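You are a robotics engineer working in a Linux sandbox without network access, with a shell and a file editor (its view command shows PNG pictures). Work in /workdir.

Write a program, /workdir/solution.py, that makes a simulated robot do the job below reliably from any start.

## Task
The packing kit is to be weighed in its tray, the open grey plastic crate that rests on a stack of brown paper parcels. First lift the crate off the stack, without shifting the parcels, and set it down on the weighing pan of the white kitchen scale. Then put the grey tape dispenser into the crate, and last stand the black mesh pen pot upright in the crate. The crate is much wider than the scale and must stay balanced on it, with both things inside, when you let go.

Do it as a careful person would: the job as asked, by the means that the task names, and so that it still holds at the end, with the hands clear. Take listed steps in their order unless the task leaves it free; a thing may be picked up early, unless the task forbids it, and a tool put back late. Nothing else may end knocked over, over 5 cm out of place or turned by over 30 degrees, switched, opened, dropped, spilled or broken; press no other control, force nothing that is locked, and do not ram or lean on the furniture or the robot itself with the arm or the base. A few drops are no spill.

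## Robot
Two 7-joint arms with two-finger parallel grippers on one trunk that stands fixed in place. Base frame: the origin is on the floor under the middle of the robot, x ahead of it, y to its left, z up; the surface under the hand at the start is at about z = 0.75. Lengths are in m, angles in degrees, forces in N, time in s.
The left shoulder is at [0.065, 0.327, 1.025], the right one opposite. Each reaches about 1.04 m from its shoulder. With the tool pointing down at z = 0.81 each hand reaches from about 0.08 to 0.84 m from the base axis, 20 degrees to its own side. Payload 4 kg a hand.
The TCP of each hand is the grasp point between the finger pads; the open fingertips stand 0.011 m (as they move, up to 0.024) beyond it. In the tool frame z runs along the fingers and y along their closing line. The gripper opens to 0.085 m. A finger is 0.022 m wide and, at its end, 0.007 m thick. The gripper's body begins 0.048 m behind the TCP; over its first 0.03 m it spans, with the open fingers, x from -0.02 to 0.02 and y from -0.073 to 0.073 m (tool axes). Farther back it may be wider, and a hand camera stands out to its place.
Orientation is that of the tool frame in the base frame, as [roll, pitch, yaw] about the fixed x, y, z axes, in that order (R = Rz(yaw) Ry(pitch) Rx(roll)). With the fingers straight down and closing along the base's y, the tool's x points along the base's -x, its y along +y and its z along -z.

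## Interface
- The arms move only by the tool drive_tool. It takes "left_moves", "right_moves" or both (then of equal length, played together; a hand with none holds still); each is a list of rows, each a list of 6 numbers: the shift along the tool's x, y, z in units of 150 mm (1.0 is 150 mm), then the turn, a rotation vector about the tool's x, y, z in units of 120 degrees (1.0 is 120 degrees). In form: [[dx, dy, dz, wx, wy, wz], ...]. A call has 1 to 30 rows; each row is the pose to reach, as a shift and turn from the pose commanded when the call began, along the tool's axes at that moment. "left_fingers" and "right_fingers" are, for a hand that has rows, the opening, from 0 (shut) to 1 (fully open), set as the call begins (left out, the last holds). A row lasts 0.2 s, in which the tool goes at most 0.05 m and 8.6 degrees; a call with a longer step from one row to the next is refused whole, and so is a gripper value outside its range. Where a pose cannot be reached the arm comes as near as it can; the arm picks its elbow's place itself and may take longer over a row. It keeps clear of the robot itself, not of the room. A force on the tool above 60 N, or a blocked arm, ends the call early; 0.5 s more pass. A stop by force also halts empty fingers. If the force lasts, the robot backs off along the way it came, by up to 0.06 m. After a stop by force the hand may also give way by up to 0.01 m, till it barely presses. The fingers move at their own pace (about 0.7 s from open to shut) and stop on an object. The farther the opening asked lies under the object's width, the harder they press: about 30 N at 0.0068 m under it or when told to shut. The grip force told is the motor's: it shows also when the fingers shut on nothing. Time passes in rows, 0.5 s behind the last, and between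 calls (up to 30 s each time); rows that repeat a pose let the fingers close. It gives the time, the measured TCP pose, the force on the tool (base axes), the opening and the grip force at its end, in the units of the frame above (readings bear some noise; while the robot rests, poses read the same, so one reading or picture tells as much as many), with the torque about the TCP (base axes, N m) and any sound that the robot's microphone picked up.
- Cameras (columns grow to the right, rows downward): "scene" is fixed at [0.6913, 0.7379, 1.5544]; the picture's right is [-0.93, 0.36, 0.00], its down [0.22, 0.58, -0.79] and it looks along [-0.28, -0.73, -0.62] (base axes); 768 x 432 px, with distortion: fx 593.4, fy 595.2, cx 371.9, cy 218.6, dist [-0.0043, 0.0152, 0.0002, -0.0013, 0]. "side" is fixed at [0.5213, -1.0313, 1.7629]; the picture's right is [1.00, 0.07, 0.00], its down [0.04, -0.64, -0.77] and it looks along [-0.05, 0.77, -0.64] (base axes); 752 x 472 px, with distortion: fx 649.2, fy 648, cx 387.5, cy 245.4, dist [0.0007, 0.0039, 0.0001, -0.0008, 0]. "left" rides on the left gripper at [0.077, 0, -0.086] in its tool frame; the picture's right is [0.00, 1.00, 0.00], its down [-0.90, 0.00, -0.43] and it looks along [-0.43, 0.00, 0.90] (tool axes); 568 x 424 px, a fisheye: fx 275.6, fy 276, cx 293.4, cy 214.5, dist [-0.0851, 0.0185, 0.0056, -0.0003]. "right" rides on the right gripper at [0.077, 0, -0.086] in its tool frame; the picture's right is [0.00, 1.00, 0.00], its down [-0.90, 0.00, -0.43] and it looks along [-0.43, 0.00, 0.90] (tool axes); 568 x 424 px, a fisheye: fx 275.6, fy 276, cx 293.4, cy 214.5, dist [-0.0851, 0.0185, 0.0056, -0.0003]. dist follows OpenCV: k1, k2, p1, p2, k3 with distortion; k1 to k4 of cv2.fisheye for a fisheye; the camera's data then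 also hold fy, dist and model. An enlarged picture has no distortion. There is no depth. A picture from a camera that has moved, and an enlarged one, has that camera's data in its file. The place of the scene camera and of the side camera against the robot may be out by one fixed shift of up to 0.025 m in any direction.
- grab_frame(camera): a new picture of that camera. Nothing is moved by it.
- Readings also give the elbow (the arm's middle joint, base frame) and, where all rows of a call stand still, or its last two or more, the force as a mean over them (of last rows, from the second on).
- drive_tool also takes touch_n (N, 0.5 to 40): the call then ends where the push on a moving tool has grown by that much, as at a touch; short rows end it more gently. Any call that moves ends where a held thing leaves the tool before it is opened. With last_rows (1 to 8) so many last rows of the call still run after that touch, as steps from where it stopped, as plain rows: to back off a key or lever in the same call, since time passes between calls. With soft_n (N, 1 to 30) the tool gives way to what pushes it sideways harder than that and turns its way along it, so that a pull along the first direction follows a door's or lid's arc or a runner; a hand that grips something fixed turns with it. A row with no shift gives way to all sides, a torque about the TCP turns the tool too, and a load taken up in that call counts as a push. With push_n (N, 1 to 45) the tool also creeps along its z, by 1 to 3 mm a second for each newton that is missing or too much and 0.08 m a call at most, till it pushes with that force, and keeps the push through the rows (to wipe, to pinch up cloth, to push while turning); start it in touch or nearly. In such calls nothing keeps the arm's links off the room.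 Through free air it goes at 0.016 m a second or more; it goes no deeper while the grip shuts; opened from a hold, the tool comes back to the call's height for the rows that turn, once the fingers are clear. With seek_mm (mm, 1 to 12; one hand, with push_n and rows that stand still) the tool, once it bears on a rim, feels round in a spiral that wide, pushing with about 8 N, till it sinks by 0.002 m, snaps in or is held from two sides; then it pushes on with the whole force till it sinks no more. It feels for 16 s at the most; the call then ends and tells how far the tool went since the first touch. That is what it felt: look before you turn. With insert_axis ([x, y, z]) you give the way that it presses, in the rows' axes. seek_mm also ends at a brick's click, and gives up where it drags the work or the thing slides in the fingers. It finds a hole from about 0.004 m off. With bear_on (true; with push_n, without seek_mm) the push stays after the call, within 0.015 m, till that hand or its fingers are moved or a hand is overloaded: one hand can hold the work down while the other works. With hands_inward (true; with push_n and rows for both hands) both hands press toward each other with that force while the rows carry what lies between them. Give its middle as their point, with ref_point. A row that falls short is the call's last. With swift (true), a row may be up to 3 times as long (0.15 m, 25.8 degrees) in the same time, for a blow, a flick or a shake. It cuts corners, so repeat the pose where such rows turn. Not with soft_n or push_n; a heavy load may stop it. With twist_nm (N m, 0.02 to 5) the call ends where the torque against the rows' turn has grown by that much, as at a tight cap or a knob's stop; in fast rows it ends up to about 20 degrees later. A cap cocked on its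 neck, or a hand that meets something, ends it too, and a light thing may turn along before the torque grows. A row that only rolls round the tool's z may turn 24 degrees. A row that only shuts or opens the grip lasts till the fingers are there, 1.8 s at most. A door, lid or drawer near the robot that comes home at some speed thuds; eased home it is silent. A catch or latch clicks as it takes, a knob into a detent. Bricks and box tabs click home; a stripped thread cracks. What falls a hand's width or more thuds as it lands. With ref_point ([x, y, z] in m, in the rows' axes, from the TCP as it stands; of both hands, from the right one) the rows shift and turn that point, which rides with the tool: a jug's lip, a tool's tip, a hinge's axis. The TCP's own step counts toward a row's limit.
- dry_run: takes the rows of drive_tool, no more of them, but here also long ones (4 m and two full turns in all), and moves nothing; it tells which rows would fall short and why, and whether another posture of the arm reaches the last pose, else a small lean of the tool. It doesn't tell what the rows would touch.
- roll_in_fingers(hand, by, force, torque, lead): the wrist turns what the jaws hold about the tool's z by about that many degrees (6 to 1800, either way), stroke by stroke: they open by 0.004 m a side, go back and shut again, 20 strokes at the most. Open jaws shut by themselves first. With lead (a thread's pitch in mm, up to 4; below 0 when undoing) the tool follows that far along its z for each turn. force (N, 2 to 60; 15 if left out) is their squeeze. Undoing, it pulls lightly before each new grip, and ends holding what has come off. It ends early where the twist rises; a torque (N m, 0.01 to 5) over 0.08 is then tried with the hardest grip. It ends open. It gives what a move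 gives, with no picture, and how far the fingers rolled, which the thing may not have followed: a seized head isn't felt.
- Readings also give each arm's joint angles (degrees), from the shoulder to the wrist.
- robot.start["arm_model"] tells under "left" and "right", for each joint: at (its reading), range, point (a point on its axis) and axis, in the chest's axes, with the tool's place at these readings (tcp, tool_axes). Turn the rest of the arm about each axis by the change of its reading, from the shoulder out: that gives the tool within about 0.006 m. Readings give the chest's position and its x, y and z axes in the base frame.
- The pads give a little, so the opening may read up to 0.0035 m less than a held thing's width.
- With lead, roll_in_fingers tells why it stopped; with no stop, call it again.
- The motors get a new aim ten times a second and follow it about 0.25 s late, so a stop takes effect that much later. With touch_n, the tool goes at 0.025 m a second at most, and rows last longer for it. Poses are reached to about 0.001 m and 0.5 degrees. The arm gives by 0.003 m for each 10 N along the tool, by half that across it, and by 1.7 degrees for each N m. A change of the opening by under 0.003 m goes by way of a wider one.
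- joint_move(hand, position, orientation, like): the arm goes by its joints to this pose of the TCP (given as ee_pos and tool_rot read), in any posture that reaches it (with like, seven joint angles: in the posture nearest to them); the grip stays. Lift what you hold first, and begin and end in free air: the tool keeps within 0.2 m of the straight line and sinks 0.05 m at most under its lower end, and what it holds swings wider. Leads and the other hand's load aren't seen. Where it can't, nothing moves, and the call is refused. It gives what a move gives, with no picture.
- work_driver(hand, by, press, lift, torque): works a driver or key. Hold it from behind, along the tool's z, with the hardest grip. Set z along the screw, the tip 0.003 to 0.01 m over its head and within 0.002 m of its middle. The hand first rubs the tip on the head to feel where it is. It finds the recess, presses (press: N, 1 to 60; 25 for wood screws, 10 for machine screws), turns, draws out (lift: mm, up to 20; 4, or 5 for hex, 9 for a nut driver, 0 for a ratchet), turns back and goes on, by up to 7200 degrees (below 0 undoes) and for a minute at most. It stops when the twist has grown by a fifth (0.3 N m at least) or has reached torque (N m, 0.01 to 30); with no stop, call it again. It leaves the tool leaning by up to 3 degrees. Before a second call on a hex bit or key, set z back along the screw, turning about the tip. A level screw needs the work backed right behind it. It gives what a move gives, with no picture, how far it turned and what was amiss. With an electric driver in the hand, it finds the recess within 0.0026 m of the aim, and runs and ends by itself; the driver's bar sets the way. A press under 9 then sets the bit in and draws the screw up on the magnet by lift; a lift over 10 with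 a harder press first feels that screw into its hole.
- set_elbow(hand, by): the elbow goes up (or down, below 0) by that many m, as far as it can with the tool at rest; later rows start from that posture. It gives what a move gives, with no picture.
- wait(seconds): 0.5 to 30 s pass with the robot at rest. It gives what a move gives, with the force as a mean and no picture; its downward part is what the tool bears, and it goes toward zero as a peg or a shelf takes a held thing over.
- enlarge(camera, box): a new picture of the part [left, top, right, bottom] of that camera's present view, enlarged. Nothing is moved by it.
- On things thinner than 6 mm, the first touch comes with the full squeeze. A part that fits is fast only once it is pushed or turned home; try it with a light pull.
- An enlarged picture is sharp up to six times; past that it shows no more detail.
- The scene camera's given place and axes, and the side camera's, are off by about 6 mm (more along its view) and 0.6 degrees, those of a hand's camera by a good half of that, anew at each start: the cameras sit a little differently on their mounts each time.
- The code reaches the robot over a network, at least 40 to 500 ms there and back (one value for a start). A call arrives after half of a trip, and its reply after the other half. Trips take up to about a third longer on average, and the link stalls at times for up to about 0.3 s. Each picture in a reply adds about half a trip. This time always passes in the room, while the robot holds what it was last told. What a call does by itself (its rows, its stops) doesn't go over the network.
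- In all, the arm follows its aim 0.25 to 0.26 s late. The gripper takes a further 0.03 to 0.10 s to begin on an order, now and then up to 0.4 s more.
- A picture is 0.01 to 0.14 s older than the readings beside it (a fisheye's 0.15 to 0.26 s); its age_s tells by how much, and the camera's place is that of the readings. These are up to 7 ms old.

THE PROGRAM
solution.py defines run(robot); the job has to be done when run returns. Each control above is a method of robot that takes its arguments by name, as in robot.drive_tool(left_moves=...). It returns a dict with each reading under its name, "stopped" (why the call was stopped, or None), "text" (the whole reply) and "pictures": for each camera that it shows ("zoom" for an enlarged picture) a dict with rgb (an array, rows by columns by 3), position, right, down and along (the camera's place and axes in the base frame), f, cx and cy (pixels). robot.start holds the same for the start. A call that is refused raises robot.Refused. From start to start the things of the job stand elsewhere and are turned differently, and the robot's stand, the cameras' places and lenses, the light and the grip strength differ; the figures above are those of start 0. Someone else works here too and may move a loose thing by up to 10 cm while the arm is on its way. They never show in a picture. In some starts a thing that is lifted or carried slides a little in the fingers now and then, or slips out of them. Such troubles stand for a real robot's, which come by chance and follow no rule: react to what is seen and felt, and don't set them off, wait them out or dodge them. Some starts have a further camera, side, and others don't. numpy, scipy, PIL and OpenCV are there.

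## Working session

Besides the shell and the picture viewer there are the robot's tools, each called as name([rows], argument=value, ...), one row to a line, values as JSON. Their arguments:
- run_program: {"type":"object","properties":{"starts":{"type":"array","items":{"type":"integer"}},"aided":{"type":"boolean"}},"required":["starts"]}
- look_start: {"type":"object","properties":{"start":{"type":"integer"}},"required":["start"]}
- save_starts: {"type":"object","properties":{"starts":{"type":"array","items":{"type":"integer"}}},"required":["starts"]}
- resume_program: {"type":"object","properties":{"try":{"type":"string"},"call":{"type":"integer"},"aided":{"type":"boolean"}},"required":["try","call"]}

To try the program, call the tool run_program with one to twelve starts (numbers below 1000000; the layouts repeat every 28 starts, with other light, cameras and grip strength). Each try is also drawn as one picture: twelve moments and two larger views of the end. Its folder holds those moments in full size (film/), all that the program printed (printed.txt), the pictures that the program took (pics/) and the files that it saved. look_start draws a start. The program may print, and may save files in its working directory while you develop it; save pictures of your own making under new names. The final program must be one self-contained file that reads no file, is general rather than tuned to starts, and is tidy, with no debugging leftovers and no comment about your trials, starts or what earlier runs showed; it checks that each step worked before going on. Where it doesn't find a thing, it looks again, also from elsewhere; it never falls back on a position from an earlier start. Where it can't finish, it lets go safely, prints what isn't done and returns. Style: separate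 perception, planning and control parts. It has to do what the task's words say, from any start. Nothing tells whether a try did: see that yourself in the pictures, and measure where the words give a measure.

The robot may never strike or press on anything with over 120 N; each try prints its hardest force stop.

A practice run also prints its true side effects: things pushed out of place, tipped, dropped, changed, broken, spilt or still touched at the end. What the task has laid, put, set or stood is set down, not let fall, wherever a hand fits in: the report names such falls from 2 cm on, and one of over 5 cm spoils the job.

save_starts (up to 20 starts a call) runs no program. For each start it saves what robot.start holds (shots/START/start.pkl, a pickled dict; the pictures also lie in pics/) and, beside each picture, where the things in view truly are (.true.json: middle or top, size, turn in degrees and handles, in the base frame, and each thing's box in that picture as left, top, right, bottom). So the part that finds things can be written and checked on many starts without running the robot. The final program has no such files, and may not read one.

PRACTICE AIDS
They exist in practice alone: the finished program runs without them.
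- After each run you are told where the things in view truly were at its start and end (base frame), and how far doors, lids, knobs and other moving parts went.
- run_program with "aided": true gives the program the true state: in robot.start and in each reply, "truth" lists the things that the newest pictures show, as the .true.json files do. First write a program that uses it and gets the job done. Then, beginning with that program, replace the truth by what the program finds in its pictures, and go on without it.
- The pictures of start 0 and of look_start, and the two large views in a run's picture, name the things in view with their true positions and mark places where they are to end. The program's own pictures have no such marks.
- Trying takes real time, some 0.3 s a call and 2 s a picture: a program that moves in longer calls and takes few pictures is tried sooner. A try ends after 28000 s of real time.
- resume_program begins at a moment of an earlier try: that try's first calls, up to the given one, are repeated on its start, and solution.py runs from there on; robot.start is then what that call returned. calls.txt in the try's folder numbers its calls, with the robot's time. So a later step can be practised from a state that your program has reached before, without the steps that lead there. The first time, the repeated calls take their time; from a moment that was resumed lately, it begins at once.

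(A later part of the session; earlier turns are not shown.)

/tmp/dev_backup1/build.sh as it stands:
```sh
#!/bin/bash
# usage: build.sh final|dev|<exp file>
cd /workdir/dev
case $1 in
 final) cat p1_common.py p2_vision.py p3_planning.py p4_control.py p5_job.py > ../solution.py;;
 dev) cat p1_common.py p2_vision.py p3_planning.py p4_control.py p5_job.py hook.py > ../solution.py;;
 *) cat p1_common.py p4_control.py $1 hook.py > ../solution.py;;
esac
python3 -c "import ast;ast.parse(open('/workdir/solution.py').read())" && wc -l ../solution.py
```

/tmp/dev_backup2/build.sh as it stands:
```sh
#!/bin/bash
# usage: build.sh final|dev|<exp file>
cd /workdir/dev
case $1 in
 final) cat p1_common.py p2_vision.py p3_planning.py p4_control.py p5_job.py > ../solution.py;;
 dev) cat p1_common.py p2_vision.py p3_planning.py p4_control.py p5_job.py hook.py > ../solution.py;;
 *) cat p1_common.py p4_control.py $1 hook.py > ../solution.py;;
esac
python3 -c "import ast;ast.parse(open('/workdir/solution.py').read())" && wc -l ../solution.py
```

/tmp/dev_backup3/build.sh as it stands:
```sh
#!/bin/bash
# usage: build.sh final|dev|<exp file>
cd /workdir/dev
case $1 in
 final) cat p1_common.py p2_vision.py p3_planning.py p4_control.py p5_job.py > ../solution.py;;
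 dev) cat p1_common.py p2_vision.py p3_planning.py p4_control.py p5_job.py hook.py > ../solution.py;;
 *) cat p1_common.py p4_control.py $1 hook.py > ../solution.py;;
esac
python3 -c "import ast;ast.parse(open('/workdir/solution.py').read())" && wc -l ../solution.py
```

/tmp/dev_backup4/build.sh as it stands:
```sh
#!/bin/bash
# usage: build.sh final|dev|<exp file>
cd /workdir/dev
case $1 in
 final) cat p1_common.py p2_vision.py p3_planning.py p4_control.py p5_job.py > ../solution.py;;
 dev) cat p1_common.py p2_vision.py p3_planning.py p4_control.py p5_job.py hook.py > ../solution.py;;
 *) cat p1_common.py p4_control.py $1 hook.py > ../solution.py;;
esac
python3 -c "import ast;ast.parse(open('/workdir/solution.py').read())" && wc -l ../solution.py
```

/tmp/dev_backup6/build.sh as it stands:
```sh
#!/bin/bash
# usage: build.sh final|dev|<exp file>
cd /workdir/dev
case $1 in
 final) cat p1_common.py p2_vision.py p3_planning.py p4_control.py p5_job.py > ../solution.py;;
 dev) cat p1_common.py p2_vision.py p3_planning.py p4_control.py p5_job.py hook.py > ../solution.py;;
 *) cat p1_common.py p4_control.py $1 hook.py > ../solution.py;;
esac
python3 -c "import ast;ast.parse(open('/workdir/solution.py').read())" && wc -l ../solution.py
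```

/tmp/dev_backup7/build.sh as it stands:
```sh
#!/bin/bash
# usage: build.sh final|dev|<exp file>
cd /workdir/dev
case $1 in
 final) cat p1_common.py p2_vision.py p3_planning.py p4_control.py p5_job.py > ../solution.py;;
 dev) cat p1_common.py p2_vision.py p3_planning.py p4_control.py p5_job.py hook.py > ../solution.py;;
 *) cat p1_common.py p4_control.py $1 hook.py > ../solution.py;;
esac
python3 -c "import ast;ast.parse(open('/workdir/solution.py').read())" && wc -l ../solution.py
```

run_program(starts=[140,141,142,143,144,145,146,147,148,149,150,151], aided=true)

```text
start 140: the program ran to its end; ended at 304 s after 116 calls; force stops 0; side effects: none; picture: runs/036_start140/film.png
truly, at the start (base frame, m): delivery crate middle [0.41, 0.25, 0.92], turned -90.0 degrees; kitchen scale pan top [0.458, -0.15, 0.768], turned -90.0 degrees; tape dispenser middle [0.324, -0.349, 0.786], turned 23.0 degrees; crate top [0.41, 0.25, 0.872], turned -90.0 degrees; pen pot middle [0.771, 0.115, 0.799], turned -28.0 degrees; wrapped pack of box blanks middle [0.41, 0.25, 0.832], turned -90.0 degrees; wrapped pack of box blanks middle [0.41, 0.25, 0.777], turned -90.0 degrees; kitchen scale middle [0.44, -0.15, 0.759], turned -90.0 degrees; desk fan vanes middle [0.793, -0.14, 1.015], turned to -0.0 degrees (shut 0.0, open 180.0); kitchen scale tare button middle [0.354, -0.205, 0.769], slid to -0.0 (shut 0.0, open 0.002); top green box blank tuck flap middle [0.598, 0.313, 0.758], turned to -0.1 degrees (shut 90.0, open 0.0); green box blank tuck flap middle [0.595, 0.319, 0.754], turned to 0.0 degrees (shut 90.0, open 0.0); green box blank tuck flap middle [0.601, 0.326, 0.756], turned to -0.0 degrees (shut 90.0, open 0.0); top green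 box blank left dust flap middle [0.67, 0.225, 0.758], turned to 0.0 degrees (shut 90.0, open 0.0); green box blank tuck flap middle [0.602, 0.346, 0.752], turned to 0.0 degrees (shut 90.0, open 0.0); desk fan speed dial middle [0.765, -0.14, 0.797], turned to 0.0 degrees (shut 0.0, open 120.0)
truly, at the end (base frame, m): delivery crate middle [0.51, -0.15, 0.828], turned -80.0 degrees; kitchen scale pan top [0.458, -0.15, 0.768], turned -90.0 degrees; tape dispenser middle [0.484, -0.184, 0.816], turned 15.0 degrees; crate top [0.51, -0.15, 0.78], turned -80.0 degrees; pen pot middle [0.452, -0.082, 0.829], turned -59.0 degrees; ink pad middle [0.549, -0.555, 0.757], turned -90.0 degrees; marker pen middle [0.58, -0.67, 0.759], turned -2.0 degrees
truly, parts that move: desk fan vanes turns from 0 (shut) to 180 (open) degrees: -0 at the start, -0 to -0 on the way, -0 at the end; kitchen scale tare button slides from 0 (shut) to 2 (open) mm: -0 at the start, -0 to -0 on the way, -0 at the end; top green box blank tuck flap turns from 90 (shut) to 0 (open) degrees: -0.1 at the start, -0.1 to -0.1 on the way, -0.1 at the end; green box blank tuck flap turns from 90 (shut) to 0 (open) degrees: 0 at the start, 0 to 0 on the way, 0 at the end; green box blank tuck flap turns from 90 (shut) to 0 (open) degrees: -0 at the start, -0 to -0 on the way, -0 at the end; top green box blank left dust flap turns from 90 (shut) to 0 (open) degrees: 0 at the start, 0 to 0 on the way, 0 at the end; green box blank tuck flap turns from 90 (shut) to 0 (open) degrees: 0 at the start, 0 to 0 on the way, 0 at the end; desk fan speed dial turns from 0 (shut) to 120 (open) degrees: 0 at the start, 0 to 0 on the way, 0 at the end
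The dispenser is set aside first.
Setback: the dispenser has moved.
Done: the kit stands in its crate on the scale.

start 141: the program ran to its end; ended at 385 s after 129 calls; force stops 0; side effects: none; picture: runs/036_start141/film.png
truly, at the start (base frame, m): delivery crate middle [0.46, 0.3, 0.92], turned -90.0 degrees; kitchen scale pan top [0.508, -0.1, 0.768], turned -90.0 degrees; tape dispenser middle [0.379, -0.492, 0.786], turned -178.0 degrees; crate top [0.46, 0.3, 0.872], turned -90.0 degrees; pen pot middle [0.69, 0.042, 0.799], turned 35.0 degrees; wrapped pack of box blanks middle [0.46, 0.3, 0.832], turned -90.0 degrees; kitchen scale tare button middle [0.404, -0.155, 0.769], slid to -0.0 (shut 0.0, open 0.002); kitchen scale middle [0.49, -0.1, 0.759], turned -90.0 degrees; wrapped pack of box blanks middle [0.46, 0.3, 0.777], turned -90.0 degrees
truly, at the end (base frame, m): delivery crate middle [0.563, -0.102, 0.828], turned -80.0 degrees; kitchen scale pan top [0.508, -0.1, 0.768], turned -90.0 degrees; tape dispenser middle [0.536, -0.133, 0.816], turned -180.0 degrees; crate top [0.563, -0.102, 0.78], turned -80.0 degrees; pen pot middle [0.512, -0.038, 0.829], turned 24.0 degrees; wrapped pack of box blanks middle [0.46, 0.3, 0.832], turned -90.0 degrees
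truly, parts that move: kitchen scale tare button slides from 0 (shut) to 2 (open) mm: -0 at the start, -0 to -0 on the way, -0 at the end; desk fan vanes turns from 0 (shut) to 180 (open) degrees: -0 at the start, -0 to -0 on the way, -0 at the end; desk fan speed dial turns from 0 (shut) to 120 (open) degrees: 0 at the start, 0 to 0 on the way, 0 at the end; top green box blank left dust flap turns from 90 (shut) to 0 (open) degrees: 0 at the start, 0 to 0 on the way, 0 at the end; top green box blank left back hook flap turns from 90 (shut) to 0 (open) degrees: -0 at the start, -0 to -0 on the way, -0 at the end; green box blank left back hook flap turns from 90 (shut) to 0 (open) degrees: -0 at the start, -0 to -0 on the way, -0 at the end; green box blank left back hook flap turns from 90 (shut) to 0 (open) degrees: -0 at the start, -0 to -0 on the way, -0 at the end; green box blank left back hook flap turns from 90 (shut) to 0 (open) degrees: -0 at the start, -0 to -0 on the way, -0 at the end
The pot is set aside first.
Setback: the pot isn't between the fingers.
The pot is set aside first.
Setback: the pot has moved.
The pot is set aside first.
Done: the kit stands in its crate on the scale.

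start 142: the program ran to its end; ended at 292 s after 109 calls; force stops 0; side effects: none; picture: runs/036_start142/film.png
truly, at the start (base frame, m): delivery crate middle [0.41, 0.3, 0.92], turned -90.0 degrees; kitchen scale pan top [0.458, -0.1, 0.768], turned -90.0 degrees; tape dispenser middle [0.428, -0.451, 0.786], turned 53.0 degrees; crate top [0.41, 0.3, 0.872], turned -90.0 degrees; pen pot middle [0.65, 0.154, 0.799], turned 153.0 degrees; kitchen scale middle [0.44, -0.1, 0.759], turned -90.0 degrees; kitchen scale tare button middle [0.354, -0.155, 0.769], slid to -0.0 (shut 0.0, open 0.002); wrapped pack of box blanks middle [0.41, 0.3, 0.832], turned -90.0 degrees; desk fan vanes middle [0.793, -0.09, 1.015], turned to -0.0 degrees (shut 0.0, open 180.0); wrapped pack of box blanks middle [0.41, 0.3, 0.777], turned -90.0 degrees; desk fan speed dial middle [0.765, -0.09, 0.797], turned to 0.0 degrees (shut 0.0, open 120.0); order card middle [0.55, -0.35, 0.75], turned -88.0 degrees; desk fan middle [0.835, -0.09, 0.949], turned -90.0 degrees; rubber stamp middle [0.7, -0.32, 0.789], turned -90.0 degrees
truly, at the end (base frame, m): delivery crate middle [0.51, -0.099, 0.828], turned -81.0 degrees; kitchen scale pan top [0.458, -0.1, 0.768], turned -90.0 degrees; tape dispenser middle [0.47, -0.137, 0.816], turned 75.0 degrees; crate top [0.51, -0.099, 0.78], turned -81.0 degrees; pen pot middle [0.426, -0.022, 0.829], turned 110.0 degrees; wrapped pack of box blanks middle [0.41, 0.3, 0.832], turned -90.0 degrees; ink pad middle [0.549, -0.505, 0.757], turned -90.0 degrees; marker pen middle [0.58, -0.62, 0.759], turned -2.0 degrees; sponge middle [0.58, -0.72, 0.766]
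truly, parts that move: kitchen scale tare button slides from 0 (shut) to 2 (open) mm: -0 at the start, -0 to -0 on the way, -0 at the end; desk fan vanes turns from 0 (shut) to 180 (open) degrees: -0 at the start, -0 to -0 on the way, -0 at the end; desk fan speed dial turns from 0 (shut) to 120 (open) degrees: 0 at the start, 0 to 0 on the way, 0 at the end; top green box blank tuck flap turns from 90 (shut) to 0 (open) degrees: -0.1 at the start, -0.1 to -0.1 on the way, -0.1 at the end; green box blank tuck flap turns from 90 (shut) to 0 (open) degrees: 0 at the start, 0 to 0 on the way, 0 at the end; top green box blank left dust flap turns from 90 (shut) to 0 (open) degrees: 0 at the start, 0 to 0 on the way, 0 at the end; top green box blank left back hook flap turns from 90 (shut) to 0 (open) degrees: -0 at the start, -0 to -0 on the way, -0 at the end; green box blank left back hook flap turns from 90 (shut) to 0 (open) degrees: -0 at the start, -0 to -0 on the way, -0 at the end
The pot is set aside first.
Done: the kit stands in its crate on the scale.

start 143: the program ran to its end; ended at 240 s after 89 calls; force stops 0; side effects: none; picture: runs/036_start143/film.png
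truly, at the start (base frame, m): delivery crate middle [0.46, 0.35, 0.92], turned -90.0 degrees; kitchen scale pan top [0.508, -0.05, 0.768], turned -90.0 degrees; tape dispenser middle [0.504, -0.406, 0.786], turned 90.0 degrees; crate top [0.46, 0.35, 0.872], turned -90.0 degrees; pen pot middle [0.9, 0.179, 0.799], turned -75.0 degrees; wrapped pack of box blanks middle [0.46, 0.35, 0.832], turned -90.0 degrees; kitchen scale tare button middle [0.404, -0.105, 0.769], slid to -0.0 (shut 0.0, open 0.002); kitchen scale middle [0.49, -0.05, 0.759], turned -90.0 degrees; wrapped pack of box blanks middle [0.46, 0.35, 0.777], turned -90.0 degrees; desk fan vanes middle [0.843, -0.04, 1.015], turned to -0.0 degrees (shut 0.0, open 180.0); order card middle [0.6, -0.3, 0.75], turned -88.0 degrees
truly, at the end (base frame, m): delivery crate middle [0.562, -0.052, 0.828], turned -80.0 degrees; kitchen scale pan top [0.508, -0.05, 0.768], turned -90.0 degrees; tape dispenser middle [0.524, -0.091, 0.816], turned 90.0 degrees; crate top [0.562, -0.052, 0.78], turned -80.0 degrees; pen pot middle [0.531, 0.047, 0.829], turned -106.0 degrees; wrapped pack of box blanks middle [0.46, 0.35, 0.832], turned -90.0 degrees; wrapped pack of box blanks middle [0.46, 0.35, 0.777], turned -90.0 degrees
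truly, parts that move: kitchen scale tare button slides from 0 (shut) to 2 (open) mm: -0 at the start, -0 to -0 on the way, -0 at the end; desk fan vanes turns from 0 (shut) to 180 (open) degrees: -0 at the start, -0 to -0 on the way, -0 at the end; top green box blank tuck flap turns from 90 (shut) to 0 (open) degrees: -0.1 at the start, -0.1 to -0.1 on the way, -0.1 at the end; green box blank tuck flap turns from 90 (shut) to 0 (open) degrees: 0 at the start, 0 to 0 on the way, 0 at the end; green box blank tuck flap turns from 90 (shut) to 0 (open) degrees: -0 at the start, -0 to -0 on the way, -0 at the end; green box blank right dust flap turns from 90 (shut) to 0 (open) degrees: -0 at the start, -0 to -0 on the way, -0 at the end; top green box blank right dust flap turns from 90 (shut) to 0 (open) degrees: -0 at the start, -0 to -0 on the way, -0 at the end; green box blank right dust flap turns from 90 (shut) to 0 (open) degrees: -0 at the start, -0 to -0 on the way, -0 at the end
Done: the kit stands in its crate on the scale.

start 144: the program ran to its end; ended at 346 s after 134 calls; force stops 0; side effects: none; picture: runs/036_start144/film.png
truly, at the start (base frame, m): delivery crate middle [0.46, 0.3, 0.92], turned -90.0 degrees; kitchen scale pan top [0.508, -0.1, 0.768], turned -90.0 degrees; tape dispenser middle [0.389, -0.372, 0.786], turned 14.0 degrees; crate top [0.46, 0.3, 0.872], turned -90.0 degrees; pen pot middle [0.673, 0.058, 0.799], turned -135.0 degrees; wrapped pack of box blanks middle [0.46, 0.3, 0.832], turned -90.0 degrees; wrapped pack of box blanks middle [0.46, 0.3, 0.777], turned -90.0 degrees; kitchen scale tare button middle [0.404, -0.155, 0.769], slid to -0.0 (shut 0.0, open 0.002); kitchen scale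 middle [0.49, -0.1, 0.759], turned -90.0 degrees
truly, at the end (base frame, m): delivery crate middle [0.562, -0.103, 0.828], turned -80.0 degrees; kitchen scale pan top [0.508, -0.1, 0.768], turned -90.0 degrees; tape dispenser middle [0.535, -0.138, 0.816], turned 15.0 degrees; crate top [0.562, -0.103, 0.78], turned -80.0 degrees; pen pot middle [0.509, -0.036, 0.829], turned 167.0 degrees; wrapped pack of box blanks middle [0.46, 0.3, 0.832], turned -90.0 degrees
truly, parts that move: kitchen scale tare button slides from 0 (shut) to 2 (open) mm: -0 at the start, -0 to -0 on the way, -0 at the end; desk fan vanes turns from 0 (shut) to 180 (open) degrees: -0 at the start, -0 to -0 on the way, -0 at the end; desk fan speed dial turns from 0 (shut) to 120 (open) degrees: 0 at the start, 0 to 0 on the way, 0 at the end; top green box blank tuck flap turns from 90 (shut) to 0 (open) degrees: -0.1 at the start, -0.1 to -0.1 on the way, -0.1 at the end; green box blank tuck flap turns from 90 (shut) to 0 (open) degrees: 0 at the start, 0 to 0 on the way, 0 at the end; top green box blank left dust flap turns from 90 (shut) to 0 (open) degrees: 0 at the start, 0 to 0 on the way, 0 at the end; top green box blank left back hook flap turns from 90 (shut) to 0 (open) degrees: -0 at the start, -0 to -0 on the way, -0 at the end; green box blank left back hook flap turns from 90 (shut) to 0 (open) degrees: -0 at the start, -0 to -0 on the way, -0 at the end
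The pot is set aside first.
Setback: the pot has moved.
The pot is set aside first.
Done: the kit stands in its crate on the scale.

start 145: the program ran to its end; ended at 260 s after 96 calls; force stops 0; side effects: none; picture: runs/036_start145/film.png
truly, at the start (base frame, m): delivery crate middle [0.51, 0.35, 0.92], turned -90.0 degrees; kitchen scale pan top [0.558, -0.05, 0.768], turned -90.0 degrees; tape dispenser middle [0.424, -0.535, 0.786], turned 100.0 degrees; crate top [0.51, 0.35, 0.872], turned -90.0 degrees; pen pot middle [0.83, 0.182, 0.799], turned -106.0 degrees; wrapped pack of box blanks middle [0.51, 0.35, 0.832], turned -90.0 degrees; wrapped pack of box blanks middle [0.51, 0.35, 0.777], turned -90.0 degrees; kitchen scale tare button middle [0.454, -0.105, 0.769], slid to -0.0 (shut 0.0, open 0.002); kitchen scale middle [0.54, -0.05, 0.759], turned -90.0 degrees; top green box blank tuck flap middle [0.698, 0.413, 0.758], turned to -0.1 degrees (shut 90.0, open 0.0)
truly, at the end (base frame, m): delivery crate middle [0.611, -0.052, 0.828], turned -80.0 degrees; kitchen scale pan top [0.558, -0.05, 0.768], turned -90.0 degrees; tape dispenser middle [0.573, -0.09, 0.816], turned 135.0 degrees; crate top [0.611, -0.052, 0.78], turned -80.0 degrees; pen pot middle [0.614, 0.011, 0.829], turned -106.0 degrees; wrapped pack of box blanks middle [0.51, 0.35, 0.832], turned -90.0 degrees
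truly, parts that move: kitchen scale tare button slides from 0 (shut) to 2 (open) mm: -0 at the start, -0 to -0 on the way, -0 at the end; top green box blank tuck flap turns from 90 (shut) to 0 (open) degrees: -0.1 at the start, -0.1 to -0.1 on the way, -0.1 at the end; desk fan vanes turns from 0 (shut) to 180 (open) degrees: -0 at the start, -0 to -0 on the way, -0 at the end; green box blank tuck flap turns from 90 (shut) to 0 (open) degrees: 0 at the start, 0 to 0 on the way, 0 at the end; top green box blank left dust flap turns from 90 (shut) to 0 (open) degrees: 0 at the start, 0 to 0 on the way, 0 at the end; top green box blank lid turns from 90 (shut) to 0 (open) degrees: 0 at the start, 0 to 0 on the way, 0 at the end; top green box blank right dust flap turns from 90 (shut) to 0 (open) degrees: -0 at the start, -0 to -0 on the way, -0 at the end; beige box blank right dust flap turns from 90 (shut) to 0 (open) degrees: 163 at the start, 163 to 163 on the way, 163 at the end
Setback: the dispenser has moved.
Done: the kit stands in its crate on the scale.

start 146: the program ran to its end; ended at 557 s after 197 calls; force stops 0; side effects: none; picture: runs/036_start146/film.png
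truly, at the start (base frame, m): delivery crate middle [0.41, 0.3, 0.92], turned -90.0 degrees; kitchen scale pan top [0.458, -0.1, 0.768], turned -90.0 degrees; tape dispenser middle [0.397, -0.419, 0.786], turned -42.0 degrees; crate top [0.41, 0.3, 0.872], turned -90.0 degrees; pen pot middle [0.622, 0.171, 0.799], turned -18.0 degrees; wrapped pack of box blanks middle [0.41, 0.3, 0.832], turned -90.0 degrees; wrapped pack of box blanks middle [0.41, 0.3, 0.777], turned -90.0 degrees; kitchen scale tare button middle [0.354, -0.155, 0.769], slid to -0.0 (shut 0.0, open 0.002); kitchen scale middle [0.44, -0.1, 0.759], turned -90.0 degrees; desk fan vanes middle [0.793, -0.09, 1.015], turned to -0.0 degrees (shut 0.0, open 180.0)
truly, at the end (base frame, m): delivery crate middle [0.509, -0.1, 0.828], turned -81.0 degrees; kitchen scale pan top [0.458, -0.1, 0.768], turned -90.0 degrees; tape dispenser middle [0.468, -0.136, 0.816], turned -45.0 degrees; crate top [0.509, -0.1, 0.78], turned -81.0 degrees; pen pot middle [0.497, -0.026, 0.829], turned 9.0 degrees; wrapped pack of box blanks middle [0.41, 0.3, 0.832], turned -90.0 degrees; ink pad middle [0.549, -0.505, 0.757], turned -90.0 degrees; marker pen middle [0.58, -0.62, 0.759], turned -2.0 degrees; sponge middle [0.58, -0.72, 0.766]
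truly, parts that move: kitchen scale tare button slides from 0 (shut) to 2 (open) mm: -0 at the start, -0 to -0 on the way, -0 at the end; desk fan vanes turns from 0 (shut) to 180 (open) degrees: -0 at the start, -0 to -0 on the way, -0 at the end; desk fan speed dial turns from 0 (shut) to 120 (open) degrees: 0 at the start, 0 to 0 on the way, 0 at the end; top green box blank tuck flap turns from 90 (shut) to 0 (open) degrees: -0.1 at the start, -0.1 to -0.1 on the way, -0.1 at the end; green box blank tuck flap turns from 90 (shut) to 0 (open) degrees: 0 at the start, 0 to 0 on the way, 0 at the end; green box blank tuck flap turns from 90 (shut) to 0 (open) degrees: -0 at the start, -0 to -0 on the way, -0 at the end; top green box blank left dust flap turns from 90 (shut) to 0 (open) degrees: 0 at the start, 0 to 0 on the way, 0 at the end; top green box blank lid turns from 90 (shut) to 0 (open) degrees: 0 at the start, 0 to 0 on the way, 0 at the end
Setback: the dispenser has moved.
The dispenser is set aside first.
The crate goes back onto the parcels for now: the dispenser is too close to it.
The dispenser is set aside first.
Done: the kit stands in its crate on the scale.

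start 147: the program ran to its end; ended at 312 s after 114 calls; force stops 0; side effects: none; picture: runs/036_start147/film.png
truly, at the start (base frame, m): delivery crate middle [0.51, 0.25, 0.92], turned -90.0 degrees; kitchen scale pan top [0.558, -0.15, 0.768], turned -90.0 degrees; tape dispenser middle [0.485, -0.454, 0.786], turned 175.0 degrees; crate top [0.51, 0.25, 0.872], turned -90.0 degrees; pen pot middle [0.77, 0.066, 0.799], turned 53.0 degrees; wrapped pack of box blanks middle [0.51, 0.25, 0.832], turned -90.0 degrees; kitchen scale tare button middle [0.454, -0.205, 0.769], slid to -0.0 (shut 0.0, open 0.002); wrapped pack of box blanks middle [0.51, 0.25, 0.777], turned -90.0 degrees
truly, at the end (base frame, m): delivery crate middle [0.611, -0.152, 0.828], turned -81.0 degrees; kitchen scale pan top [0.558, -0.15, 0.768], turned -90.0 degrees; tape dispenser middle [0.588, -0.184, 0.816], turned 180.0 degrees; crate top [0.611, -0.152, 0.78], turned -81.0 degrees; pen pot middle [0.586, -0.068, 0.829], turned 102.0 degrees
truly, parts that move: kitchen scale tare button slides from 0 (shut) to 2 (open) mm: -0 at the start, -0 to -0 on the way, -0 at the end; desk fan vanes turns from 0 (shut) to 180 (open) degrees: -0 at the start, -0 to -0 on the way, -0 at the end; top green box blank left dust flap turns from 90 (shut) to 0 (open) degrees: 0 at the start, 0 to 0 on the way, 0 at the end; top green box blank tuck flap turns from 90 (shut) to 0 (open) degrees: -0.1 at the start, -0.1 to -0.1 on the way, -0.1 at the end; green box blank tuck flap turns from 90 (shut) to 0 (open) degrees: 0 at the start, 0 to 0 on the way, 0 at the end; top green box blank lid turns from 90 (shut) to 0 (open) degrees: 0 at the start, 0 to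 0 on the way, 0 at the end; green box blank tuck flap turns from 90 (shut) to 0 (open) degrees: 0 at the start, 0 to 0 on the way, 0 at the end; top green box blank left back hook flap turns from 90 (shut) to 0 (open) degrees: -0 at the start, -0 to -0 on the way, -0 at the end
The pot is set aside first.
Done: the kit stands in its crate on the scale.

start 148: the program ran to its end; ended at 237 s after 88 calls; force stops 0; side effects: none; picture: runs/036_start148/film.png
truly, at the start (base frame, m): delivery crate middle [0.51, 0.35, 0.92], turned -90.0 degrees; kitchen scale pan top [0.558, -0.05, 0.768], turned -90.0 degrees; tape dispenser middle [0.394, -0.461, 0.786], turned -147.0 degrees; crate top [0.51, 0.35, 0.872], turned -90.0 degrees; pen pot middle [0.791, 0.207, 0.799], turned -165.0 degrees; wrapped pack of box blanks middle [0.51, 0.35, 0.832], turned -90.0 degrees; wrapped pack of box blanks middle [0.51, 0.35, 0.777], turned -90.0 degrees; kitchen scale tare button middle [0.454, -0.105, 0.769], slid to -0.0 (shut 0.0, open 0.002); kitchen scale middle [0.54, -0.05, 0.759], turned -90.0 degrees; top green box blank tuck flap middle [0.698, 0.413, 0.758], turned to -0.1 degrees (shut 90.0, open 0.0); green box blank tuck flap middle [0.695, 0.419, 0.754], turned to 0.0 degrees (shut 90.0, open 0.0); green box blank tuck flap middle [0.701, 0.426, 0.756], turned to -0.0 degrees (shut 90.0, open 0.0)
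truly, at the end (base frame, m): delivery crate middle [0.611, -0.05, 0.828], turned -81.0 degrees; kitchen scale pan top [0.558, -0.05, 0.768], turned -90.0 degrees; tape dispenser middle [0.568, -0.083, 0.816], turned -105.0 degrees; crate top [0.611, -0.05, 0.78], turned -81.0 degrees; pen pot middle [0.521, 0.04, 0.829], turned 133.0 degrees; wrapped pack of box blanks middle [0.51, 0.35, 0.832], turned -90.0 degrees
truly, parts that move: kitchen scale tare button slides from 0 (shut) to 2 (open) mm: -0 at the start, -0 to -0 on the way, -0 at the end; top green box blank tuck flap turns from 90 (shut) to 0 (open) degrees: -0.1 at the start, -0.1 to -0.1 on the way, -0.1 at the end; green box blank tuck flap turns from 90 (shut) to 0 (open) degrees: 0 at the start, 0 to 0 on the way, 0 at the end; green box blank tuck flap turns from 90 (shut) to 0 (open) degrees: -0 at the start, -0 to -0 on the way, -0 at the end; desk fan vanes turns from 0 (shut) to 180 (open) degrees: -0 at the start, -0 to -0 on the way, -0 at the end; green box blank tuck flap turns from 90 (shut) to 0 (open) degrees: 0 at the start, 0 to 0 on the way, 0 at the end; top green box blank left dust flap turns from 90 (shut) to 0 (open) degrees: 0 at the start, 0 to 0 on the way, 0 at the end; top green box blank lid turns from 90 (shut) to 0 (open) degrees: 0 at the start, 0 to 0 on the way, 0 at the end
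Done: the kit stands in its crate on the scale.

start 149: the program ran to its end; ended at 287 s after 99 calls; force stops 0; side effects: none; picture: runs/036_start149/film.png
truly, at the start (base frame, m): delivery crate middle [0.46, 0.3, 0.92], turned -90.0 degrees; kitchen scale pan top [0.508, -0.1, 0.768], turned -90.0 degrees; tape dispenser middle [0.41, -0.52, 0.786], turned -98.0 degrees; crate top [0.46, 0.3, 0.872], turned -90.0 degrees; pen pot middle [0.685, 0.053, 0.799], turned -145.0 degrees; kitchen scale tare button middle [0.404, -0.155, 0.769], slid to -0.0 (shut 0.0, open 0.002); kitchen scale middle [0.49, -0.1, 0.759], turned -90.0 degrees; wrapped pack of box blanks middle [0.46, 0.3, 0.832], turned -90.0 degrees; wrapped pack of box blanks middle [0.46, 0.3, 0.777], turned -90.0 degrees
truly, at the end (base frame, m): delivery crate middle [0.559, -0.1, 0.828], turned -80.0 degrees; kitchen scale pan top [0.508, -0.1, 0.768], turned -90.0 degrees; tape dispenser middle [0.52, -0.137, 0.816], turned -90.0 degrees; crate top [0.559, -0.1, 0.78], turned -80.0 degrees; pen pot middle [0.529, -0.004, 0.829], turned 159.0 degrees; wrapped pack of box blanks middle [0.46, 0.3, 0.832], turned -90.0 degrees
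truly, parts that move: kitchen scale tare button slides from 0 (shut) to 2 (open) mm: -0 at the start, -0 to -0 on the way, -0 at the end; desk fan vanes turns from 0 (shut) to 180 (open) degrees: -0 at the start, -0 to -0 on the way, -0 at the end; desk fan speed dial turns from 0 (shut) to 120 (open) degrees: 0 at the start, 0 to 0 on the way, 0 at the end; top green box blank tuck flap turns from 90 (shut) to 0 (open) degrees: -0.1 at the start, -0.1 to -0.1 on the way, -0.1 at the end; top green box blank left dust flap turns from 90 (shut) to 0 (open) degrees: 0 at the start, 0 to 0 on the way, 0 at the end; top green box blank left back hook flap turns from 90 (shut) to 0 (open) degrees: -0 at the start, -0 to -0 on the way, -0 at the end; green box blank left back hook flap turns from 90 (shut) to 0 (open) degrees: -0 at the start, -0 to -0 on the way, -0 at the end; green box blank left back hook flap turns from 90 (shut) to 0 (open) degrees: -0 at the start, -0 to -0 on the way, -0 at the end
The pot is set aside first.
Setback: the pot has moved.
Done: the kit stands in its crate on the scale.

start 150: the program ran to its end; ended at 233 s after 86 calls; force stops 0; side effects: none; picture: runs/036_start150/film.png
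truly, at the start (base frame, m): delivery crate middle [0.41, 0.3, 0.92], turned -90.0 degrees; kitchen scale pan top [0.458, -0.1, 0.768], turned -90.0 degrees; tape dispenser middle [0.33, -0.362, 0.786], turned -71.0 degrees; crate top [0.41, 0.3, 0.872], turned -90.0 degrees; pen pot middle [0.773, 0.137, 0.799], turned 123.0 degrees; wrapped pack of box blanks middle [0.41, 0.3, 0.832], turned -90.0 degrees; wrapped pack of box blanks middle [0.41, 0.3, 0.777], turned -90.0 degrees; kitchen scale tare button middle [0.354, -0.155, 0.769], slid to -0.0 (shut 0.0, open 0.002); kitchen scale middle [0.44, -0.1, 0.759], turned -90.0 degrees
truly, at the end (base frame, m): delivery crate middle [0.508, -0.098, 0.828], turned -81.0 degrees; kitchen scale pan top [0.458, -0.1, 0.768], turned -90.0 degrees; tape dispenser middle [0.468, -0.135, 0.816], turned -75.0 degrees; crate top [0.508, -0.098, 0.78], turned -81.0 degrees; pen pot middle [0.493, 0.003, 0.829], turned 117.0 degrees; wrapped pack of box blanks middle [0.41, 0.3, 0.832], turned -90.0 degrees; ink pad middle [0.549, -0.505, 0.757], turned -90.0 degrees; marker pen middle [0.58, -0.62, 0.759], turned -2.0 degrees; sponge middle [0.58, -0.72, 0.766]
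truly, parts that move: kitchen scale tare button slides from 0 (shut) to 2 (open) mm: -0 at the start, -0 to -0 on the way, -0 at the end; desk fan vanes turns from 0 (shut) to 180 (open) degrees: -0 at the start, -0 to -0 on the way, -0 at the end; desk fan speed dial turns from 0 (shut) to 120 (open) degrees: 0 at the start, 0 to 0 on the way, 0 at the end; top green box blank tuck flap turns from 90 (shut) to 0 (open) degrees: -0.1 at the start, -0.1 to -0.1 on the way, -0.1 at the end; green box blank tuck flap turns from 90 (shut) to 0 (open) degrees: 0 at the start, 0 to 0 on the way, 0 at the end; green box blank right dust flap turns from 90 (shut) to 0 (open) degrees: -0 at the start, -0 to -0 on the way, -0 at the end; top green box blank right dust flap turns from 90 (shut) to 0 (open) degrees: -0 at the start, -0 to -0 on the way, -0 at the end; green box blank right dust flap turns from 90 (shut) to 0 (open) degrees: -0 at the start, -0 to -0 on the way, -0 at the end
Done: the kit stands in its crate on the scale.

start 151: the program ran to its end; ended at 342 s after 128 calls; force stops 0; side effects: none; picture: runs/036_start151/film.png
truly, at the start (base frame, m): delivery crate middle [0.46, 0.25, 0.92], turned -90.0 degrees; kitchen scale pan top [0.508, -0.15, 0.768], turned -90.0 degrees; tape dispenser middle [0.383, -0.604, 0.786], turned 62.0 degrees; crate top [0.46, 0.25, 0.872], turned -90.0 degrees; pen pot middle [0.669, 0.034, 0.799], turned -171.0 degrees; wrapped pack of box blanks middle [0.46, 0.25, 0.832], turned -90.0 degrees; wrapped pack of box blanks middle [0.46, 0.25, 0.777], turned -90.0 degrees; kitchen scale tare button middle [0.404, -0.205, 0.769], slid to -0.0 (shut 0.0, open 0.002); kitchen scale middle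 [0.49, -0.15, 0.759], turned -90.0 degrees
truly, at the end (base frame, m): delivery crate middle [0.56, -0.151, 0.828], turned -80.0 degrees; kitchen scale pan top [0.508, -0.15, 0.768], turned -90.0 degrees; tape dispenser middle [0.521, -0.191, 0.816], turned 75.0 degrees; crate top [0.56, -0.151, 0.78], turned -80.0 degrees; pen pot middle [0.544, -0.055, 0.829], turned -144.0 degrees; ink pad middle [0.599, -0.555, 0.757], turned -90.0 degrees
truly, parts that move: kitchen scale tare button slides from 0 (shut) to 2 (open) mm: -0 at the start, -0 to -0 on the way, -0 at the end; desk fan vanes turns from 0 (shut) to 180 (open) degrees: -0 at the start, -0 to -0 on the way, -0 at the end; desk fan speed dial turns from 0 (shut) to 120 (open) degrees: 0 at the start, 0 to 0 on the way, 0 at the end; top green box blank tuck flap turns from 90 (shut) to 0 (open) degrees: -0.1 at the start, -0.1 to -0.1 on the way, -0.1 at the end; top green box blank left dust flap turns from 90 (shut) to 0 (open) degrees: 0 at the start, 0 to 0 on the way, 0 at the end; top green box blank left back hook flap turns from 90 (shut) to 0 (open) degrees: -0 at the start, -0 to -0 on the way, -0 at the end; green box blank left back hook flap turns from 90 (shut) to 0 (open) degrees: -0 at the start, -0 to -0 on the way, -0 at the end; green box blank left back hook flap turns from 90 (shut) to 0 (open) degrees: -0 at the start, -0 to -0 on the way, -0 at the end
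The pot is set aside first.
Setback: the held thing slipped out of the fingers.
Done: the kit stands in its crate on the scale.
```

```bash
cd /workdir/dev; cat brief.sh; ./brief.sh 036_start146 40 125 | cut -c1-170 | head -90
```

```text
#!/bin/bash
# usage: brief.sh RUN [from [to]]  -- the main events of a run
grep -E "TRUE (pen|tape|deliv)|RAISED|set_down|take |SABOT|spot .*True|retake|heard|fall short|REFUSED|Error|is_still_there.*False" /workdir/runs/$1/log.txt | awk -v a=${2:-0} -v b=${3:-99999} '{n=substr($0,2,3)+0; if(n>=a && n<=b){ if($0~/RAISED/){k=$0; sub(/.*RAISED/,"",k); if(k==last) next; last=k} else last=""; print}}' | sed -E 's/ +/ /g; s/([0-9]\.[0-9]{3})[0-9]/\1/g; s/the commanded pose is now th//' | cut -c1-150
[ 40 120.6] TRUE delivery crate [0.508, -0.1, 0.828] -81.0 0
[ 44 125.7] take dispenser
[ 46 135.6] TRUE tape dispenser [0.356, -0.338, 0.786] -43.0 0
[ 46 135.6] confirm <view right 46> dispenser RAISED Setback('the dispenser has moved')
[ 63 198.8] set_aside RAISED Stuck('there is no way to set the dispenser aside')
[ 64 198.8] take crate
[ 73 226.3] set_down (0.407,0.299,0.860 y0.2 t0.0)
[ 75 232.6] TRUE delivery crate [0.508, -0.099, 0.95] -81.0 0
[ 77 236.3] TRUE delivery crate [0.458, 0.1, 0.95] -85.0 0
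[ 79 240.1] TRUE delivery crate [0.406, 0.299, 0.949] -90.0 1
[ 94 271.3] TRUE delivery crate [0.406, 0.299, 0.92] -90.0 0
[ 95 271.3] take dispenser
[102 303.7] set_down (0.340,-0.525,0.750 y-45.0 t0.0)
[113 334.0] TRUE tape dispenser [0.341, -0.525, 0.786] -45.0 0
[114 334.0] take crate
[123 359.0] set_down (0.509,-0.099,0.768 y9.0 t0.0)
[125 361.7] TRUE delivery crate [0.406, 0.3, 0.95] -90.0 0
```

View /workdir/runs/036_start146/film.png

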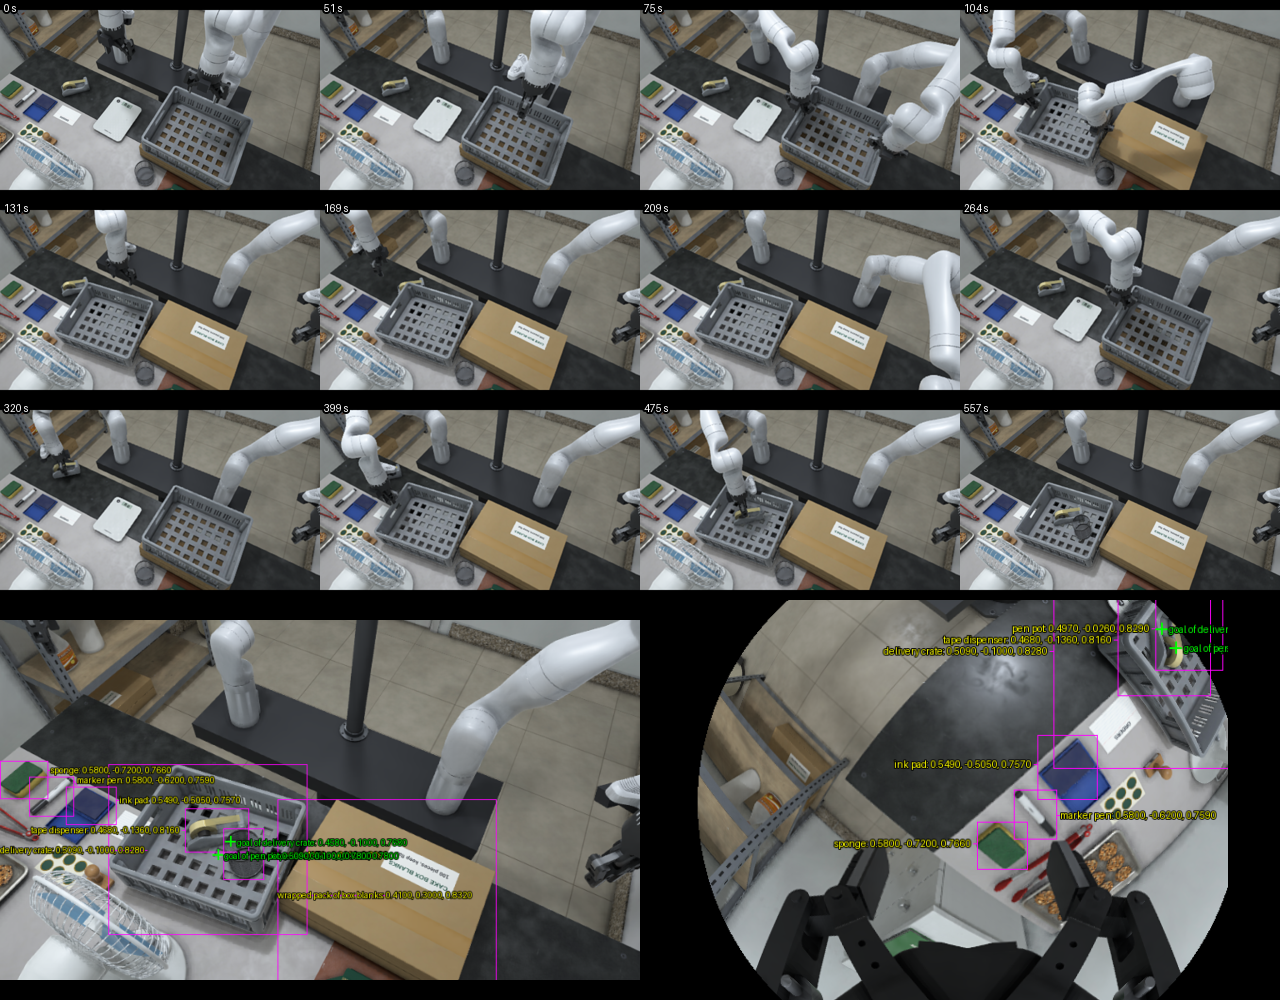

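```bash
cd /workdir/dev; ./build.sh final; cp ../solution.py /tmp/final_v3.py; grep -n -i -E "open\(|pickle|truth|debug|TODO|trial|hook|import " ../solution.py; grep -n "print(" ../solution.py; grep -n "#" ../solution.py | grep -v "====" | cut -c1-170
```

```text
2234 ../solution.py
7:from collections import Counter, deque
8:from contextlib import suppress
9:from dataclasses import dataclass, replace
10:from functools import lru_cache
11:from itertools import islice, product
13:import cv2
14:import numpy as np
15:from scipy.optimize import minimize
16:from scipy.spatial.transform import Rotation
1437:def footprint(berth):
1459:    return (clearance(things[kind], OUTLINES[kind], [footprint(berth)]) < 0.02
1506:    gaps = clearance(frames, OUTLINES[kind], [*obstacles(things, without=(kind,)), footprint(berth)])
1529:        around = [*obstacles(things, without=(kind,)), footprint(berth)]
1819:        print(f"The crate has slipped from the {hand} hand, which takes hold again.")
1842:            print("The dispenser has slid down in the fingers, which now hold its roll.")
2083:        print(f"The crate goes back onto the parcels for now: {reason}.")
2115:        print(f"The {kind} is set aside first.")
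2123:                point = next_place_to_search(self.eyes.views, [*self.scene.solids(), footprint(berth)], frame[:3, 3])
2130:                if self.transfer(hold, spots, [footprint(berth)]):
2215:                print(f"Setback: {setback}.")
2234:    print("Not done: " + "; ".join(left) + "." if left else "Done: the kit stands in its crate on the scale.")
19:# Dimensions (m) and geometry
27:CAMERA_PLACE = np.array([0.077, 0.0, -0.086])       # in the tool frame
29:CRATE_SIZE = np.array([0.30, 0.36, 0.12])           # the handles are in the walls at +y and -y
32:HOLES_PITCH = np.array([0.048, 0.0429, 0.0])        # of the grid of holes in its floor
33:HOLES_OFFSET = -0.003                               # of that grid's middle, along x
35:SCALE_SIZE = np.array([0.22, 0.17, 0.018])          # the display and the button are at -x
40:DISPENSER_SIZE = np.array([0.15, 0.058, 0.072])     # the roll is at +x
43:POT_BAND = 0.0085                                   # of plain metal, round its mouth and its foot
45:LEVEL_WITHIN = 4.0                                  # degrees
153:CLUTTER = block(pose((0.0, 0.0, TABLE_Z)), (4.0, 4.0, 0.10))    # where small unknown things may stand
249:# Perception: pictures, shape models, search and fit
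252:# Pictures are read as log brightness, yellowness and redness. Which grows toward an edge's inner side:
256:# What a piece of a shape serves for. One of its coat is no edge: it lies where the thing is grey or black.
257:# A crowded one has other edges close by, so it has little say till a fit is nearly right.
260:# How far a fit may shift (m) and turn (rad) a thing on a known surface, any other thing, and a camera.
265:CRATE_FALLS_WITHIN = 0.08   # m from where it was held
271:    SHARP, SOFT = 0.7, 1.1      # pixels of blur
357:    PIXEL = 0.0005      # m of a lying pot that a pixel is made to cover
386:        self.span, self.yaw_step = span, yaw_step        # the degrees of yaw to search, and the step
387:        self.reach = reach                               # m to probe beside an edge
388:        self.bar, self.least = bar, least                # the score and the share seen that count as found
389:        self.foreign = np.array(foreign)                 # how much a step in each channel speaks against it
390:        self.mottle = mottle                             # how much its coat's brightness may vary
623:        # Against the black foot the mesh may not show.
665:    RISE = 0.005    # from one level plane to the next
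774:    score: float      # the share of the visible edge pieces that the picture bears out
775:    seen: float       # the share of all edge pieces that it bears out
1003:    # Anywhere this far out something tall may stand, for all that is known before the survey.
1007:        self.things = {}        # the pose of each thing whose place is known
1008:        self.lost = {}          # where each of the others was last
1009:        self.dropped = set()    # things that fell and haven't been set down since
1010:        self.hint = None        # a doubtful sighting from the latest search
1012:        self.clutter = CLUTTER  # where unknown things may be in the way of a carried one
1105:        # The thing and the fan's foot each hide a strip round them, which does to pass over but not to stand on.
1138:# Planning: goals, grasps, spots, lookouts and routes
1141:DOWN = turn(Y, 180)                                         # the tool pointing down, closing along y
1142:BACK_OFF = pose((0.0, 0.0, -0.075))                         # from a grasp to where the hand waits and looks
1143:WALL_BACK_OFF = pose((0.0, 0.0, -0.05))                     # the same for the crate's walls
1145:# Steps from row to row (m).
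1236:    grasps: np.ndarray      # tool poses in the thing's frame
1237:    opening: float          # of the fingers on the way in
1238:    widths: tuple           # the openings that show a proper hold
1239:    touch: float            # N that tell a hand that the thing meets its support
1240:    leeway: float           # how much higher than planned that may happen
1241:    back_off: np.ndarray    # from the grasp to where the hand waits and looks
1251:# If the dispenser slides down between the fingers, they may catch its roll; it then hangs this much lower.
1376:        # With the upper arm upright, the first and the third joint wind up against each other.
1470:    # With a finger under its base, the dispenser is set on that base's edge, from which it settles upright.
1528:        # Best where its rim can be pinched next; else where it can be turned round from above.
1539:    grasp: np.ndarray    # the tool in the thing's frame
1540:    spot: np.ndarray     # where the thing is to rest
1549:    # Where there is no way straight up, the hand first backs out as it came in.
1568:        # Of each turning, only the best spot counts.
1603:# Control: the arms and the fingers, moving the empty hands, and carrying
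1773:    ROWS_A_STRETCH = 10     # after which the hold on a loose thing is checked
1777:        self.hold = None        # on the thing in the fingers
1778:        self.grasps = {}        # for each hand on it, the tool in the thing's frame
1780:    # ---- Taking ----
1848:    # ---- Carrying ----
1895:    # ---- Setting down ----
1965:# The job
1972:    REPEATS_ALLOWED = 5     # of one and the same setback
1981:        self.tried = []     # the tool poses of the grasps that came to nothing
1983:    # ---- Looking ----
2044:                self.scene.lost[kind] = self.things["scale"]    # a lost thing gets the closer search
2068:    # ---- The crate ----
2111:    # ---- The dispenser and the pot ----
2117:        # The black pot is best kept on the ground on which it was seen.
2167:                    self.scene.lose(kind)    # it may roll
2171:    # ---- The whole ----
2186:            self.look_into_crate()    # what fell may have knocked it
```

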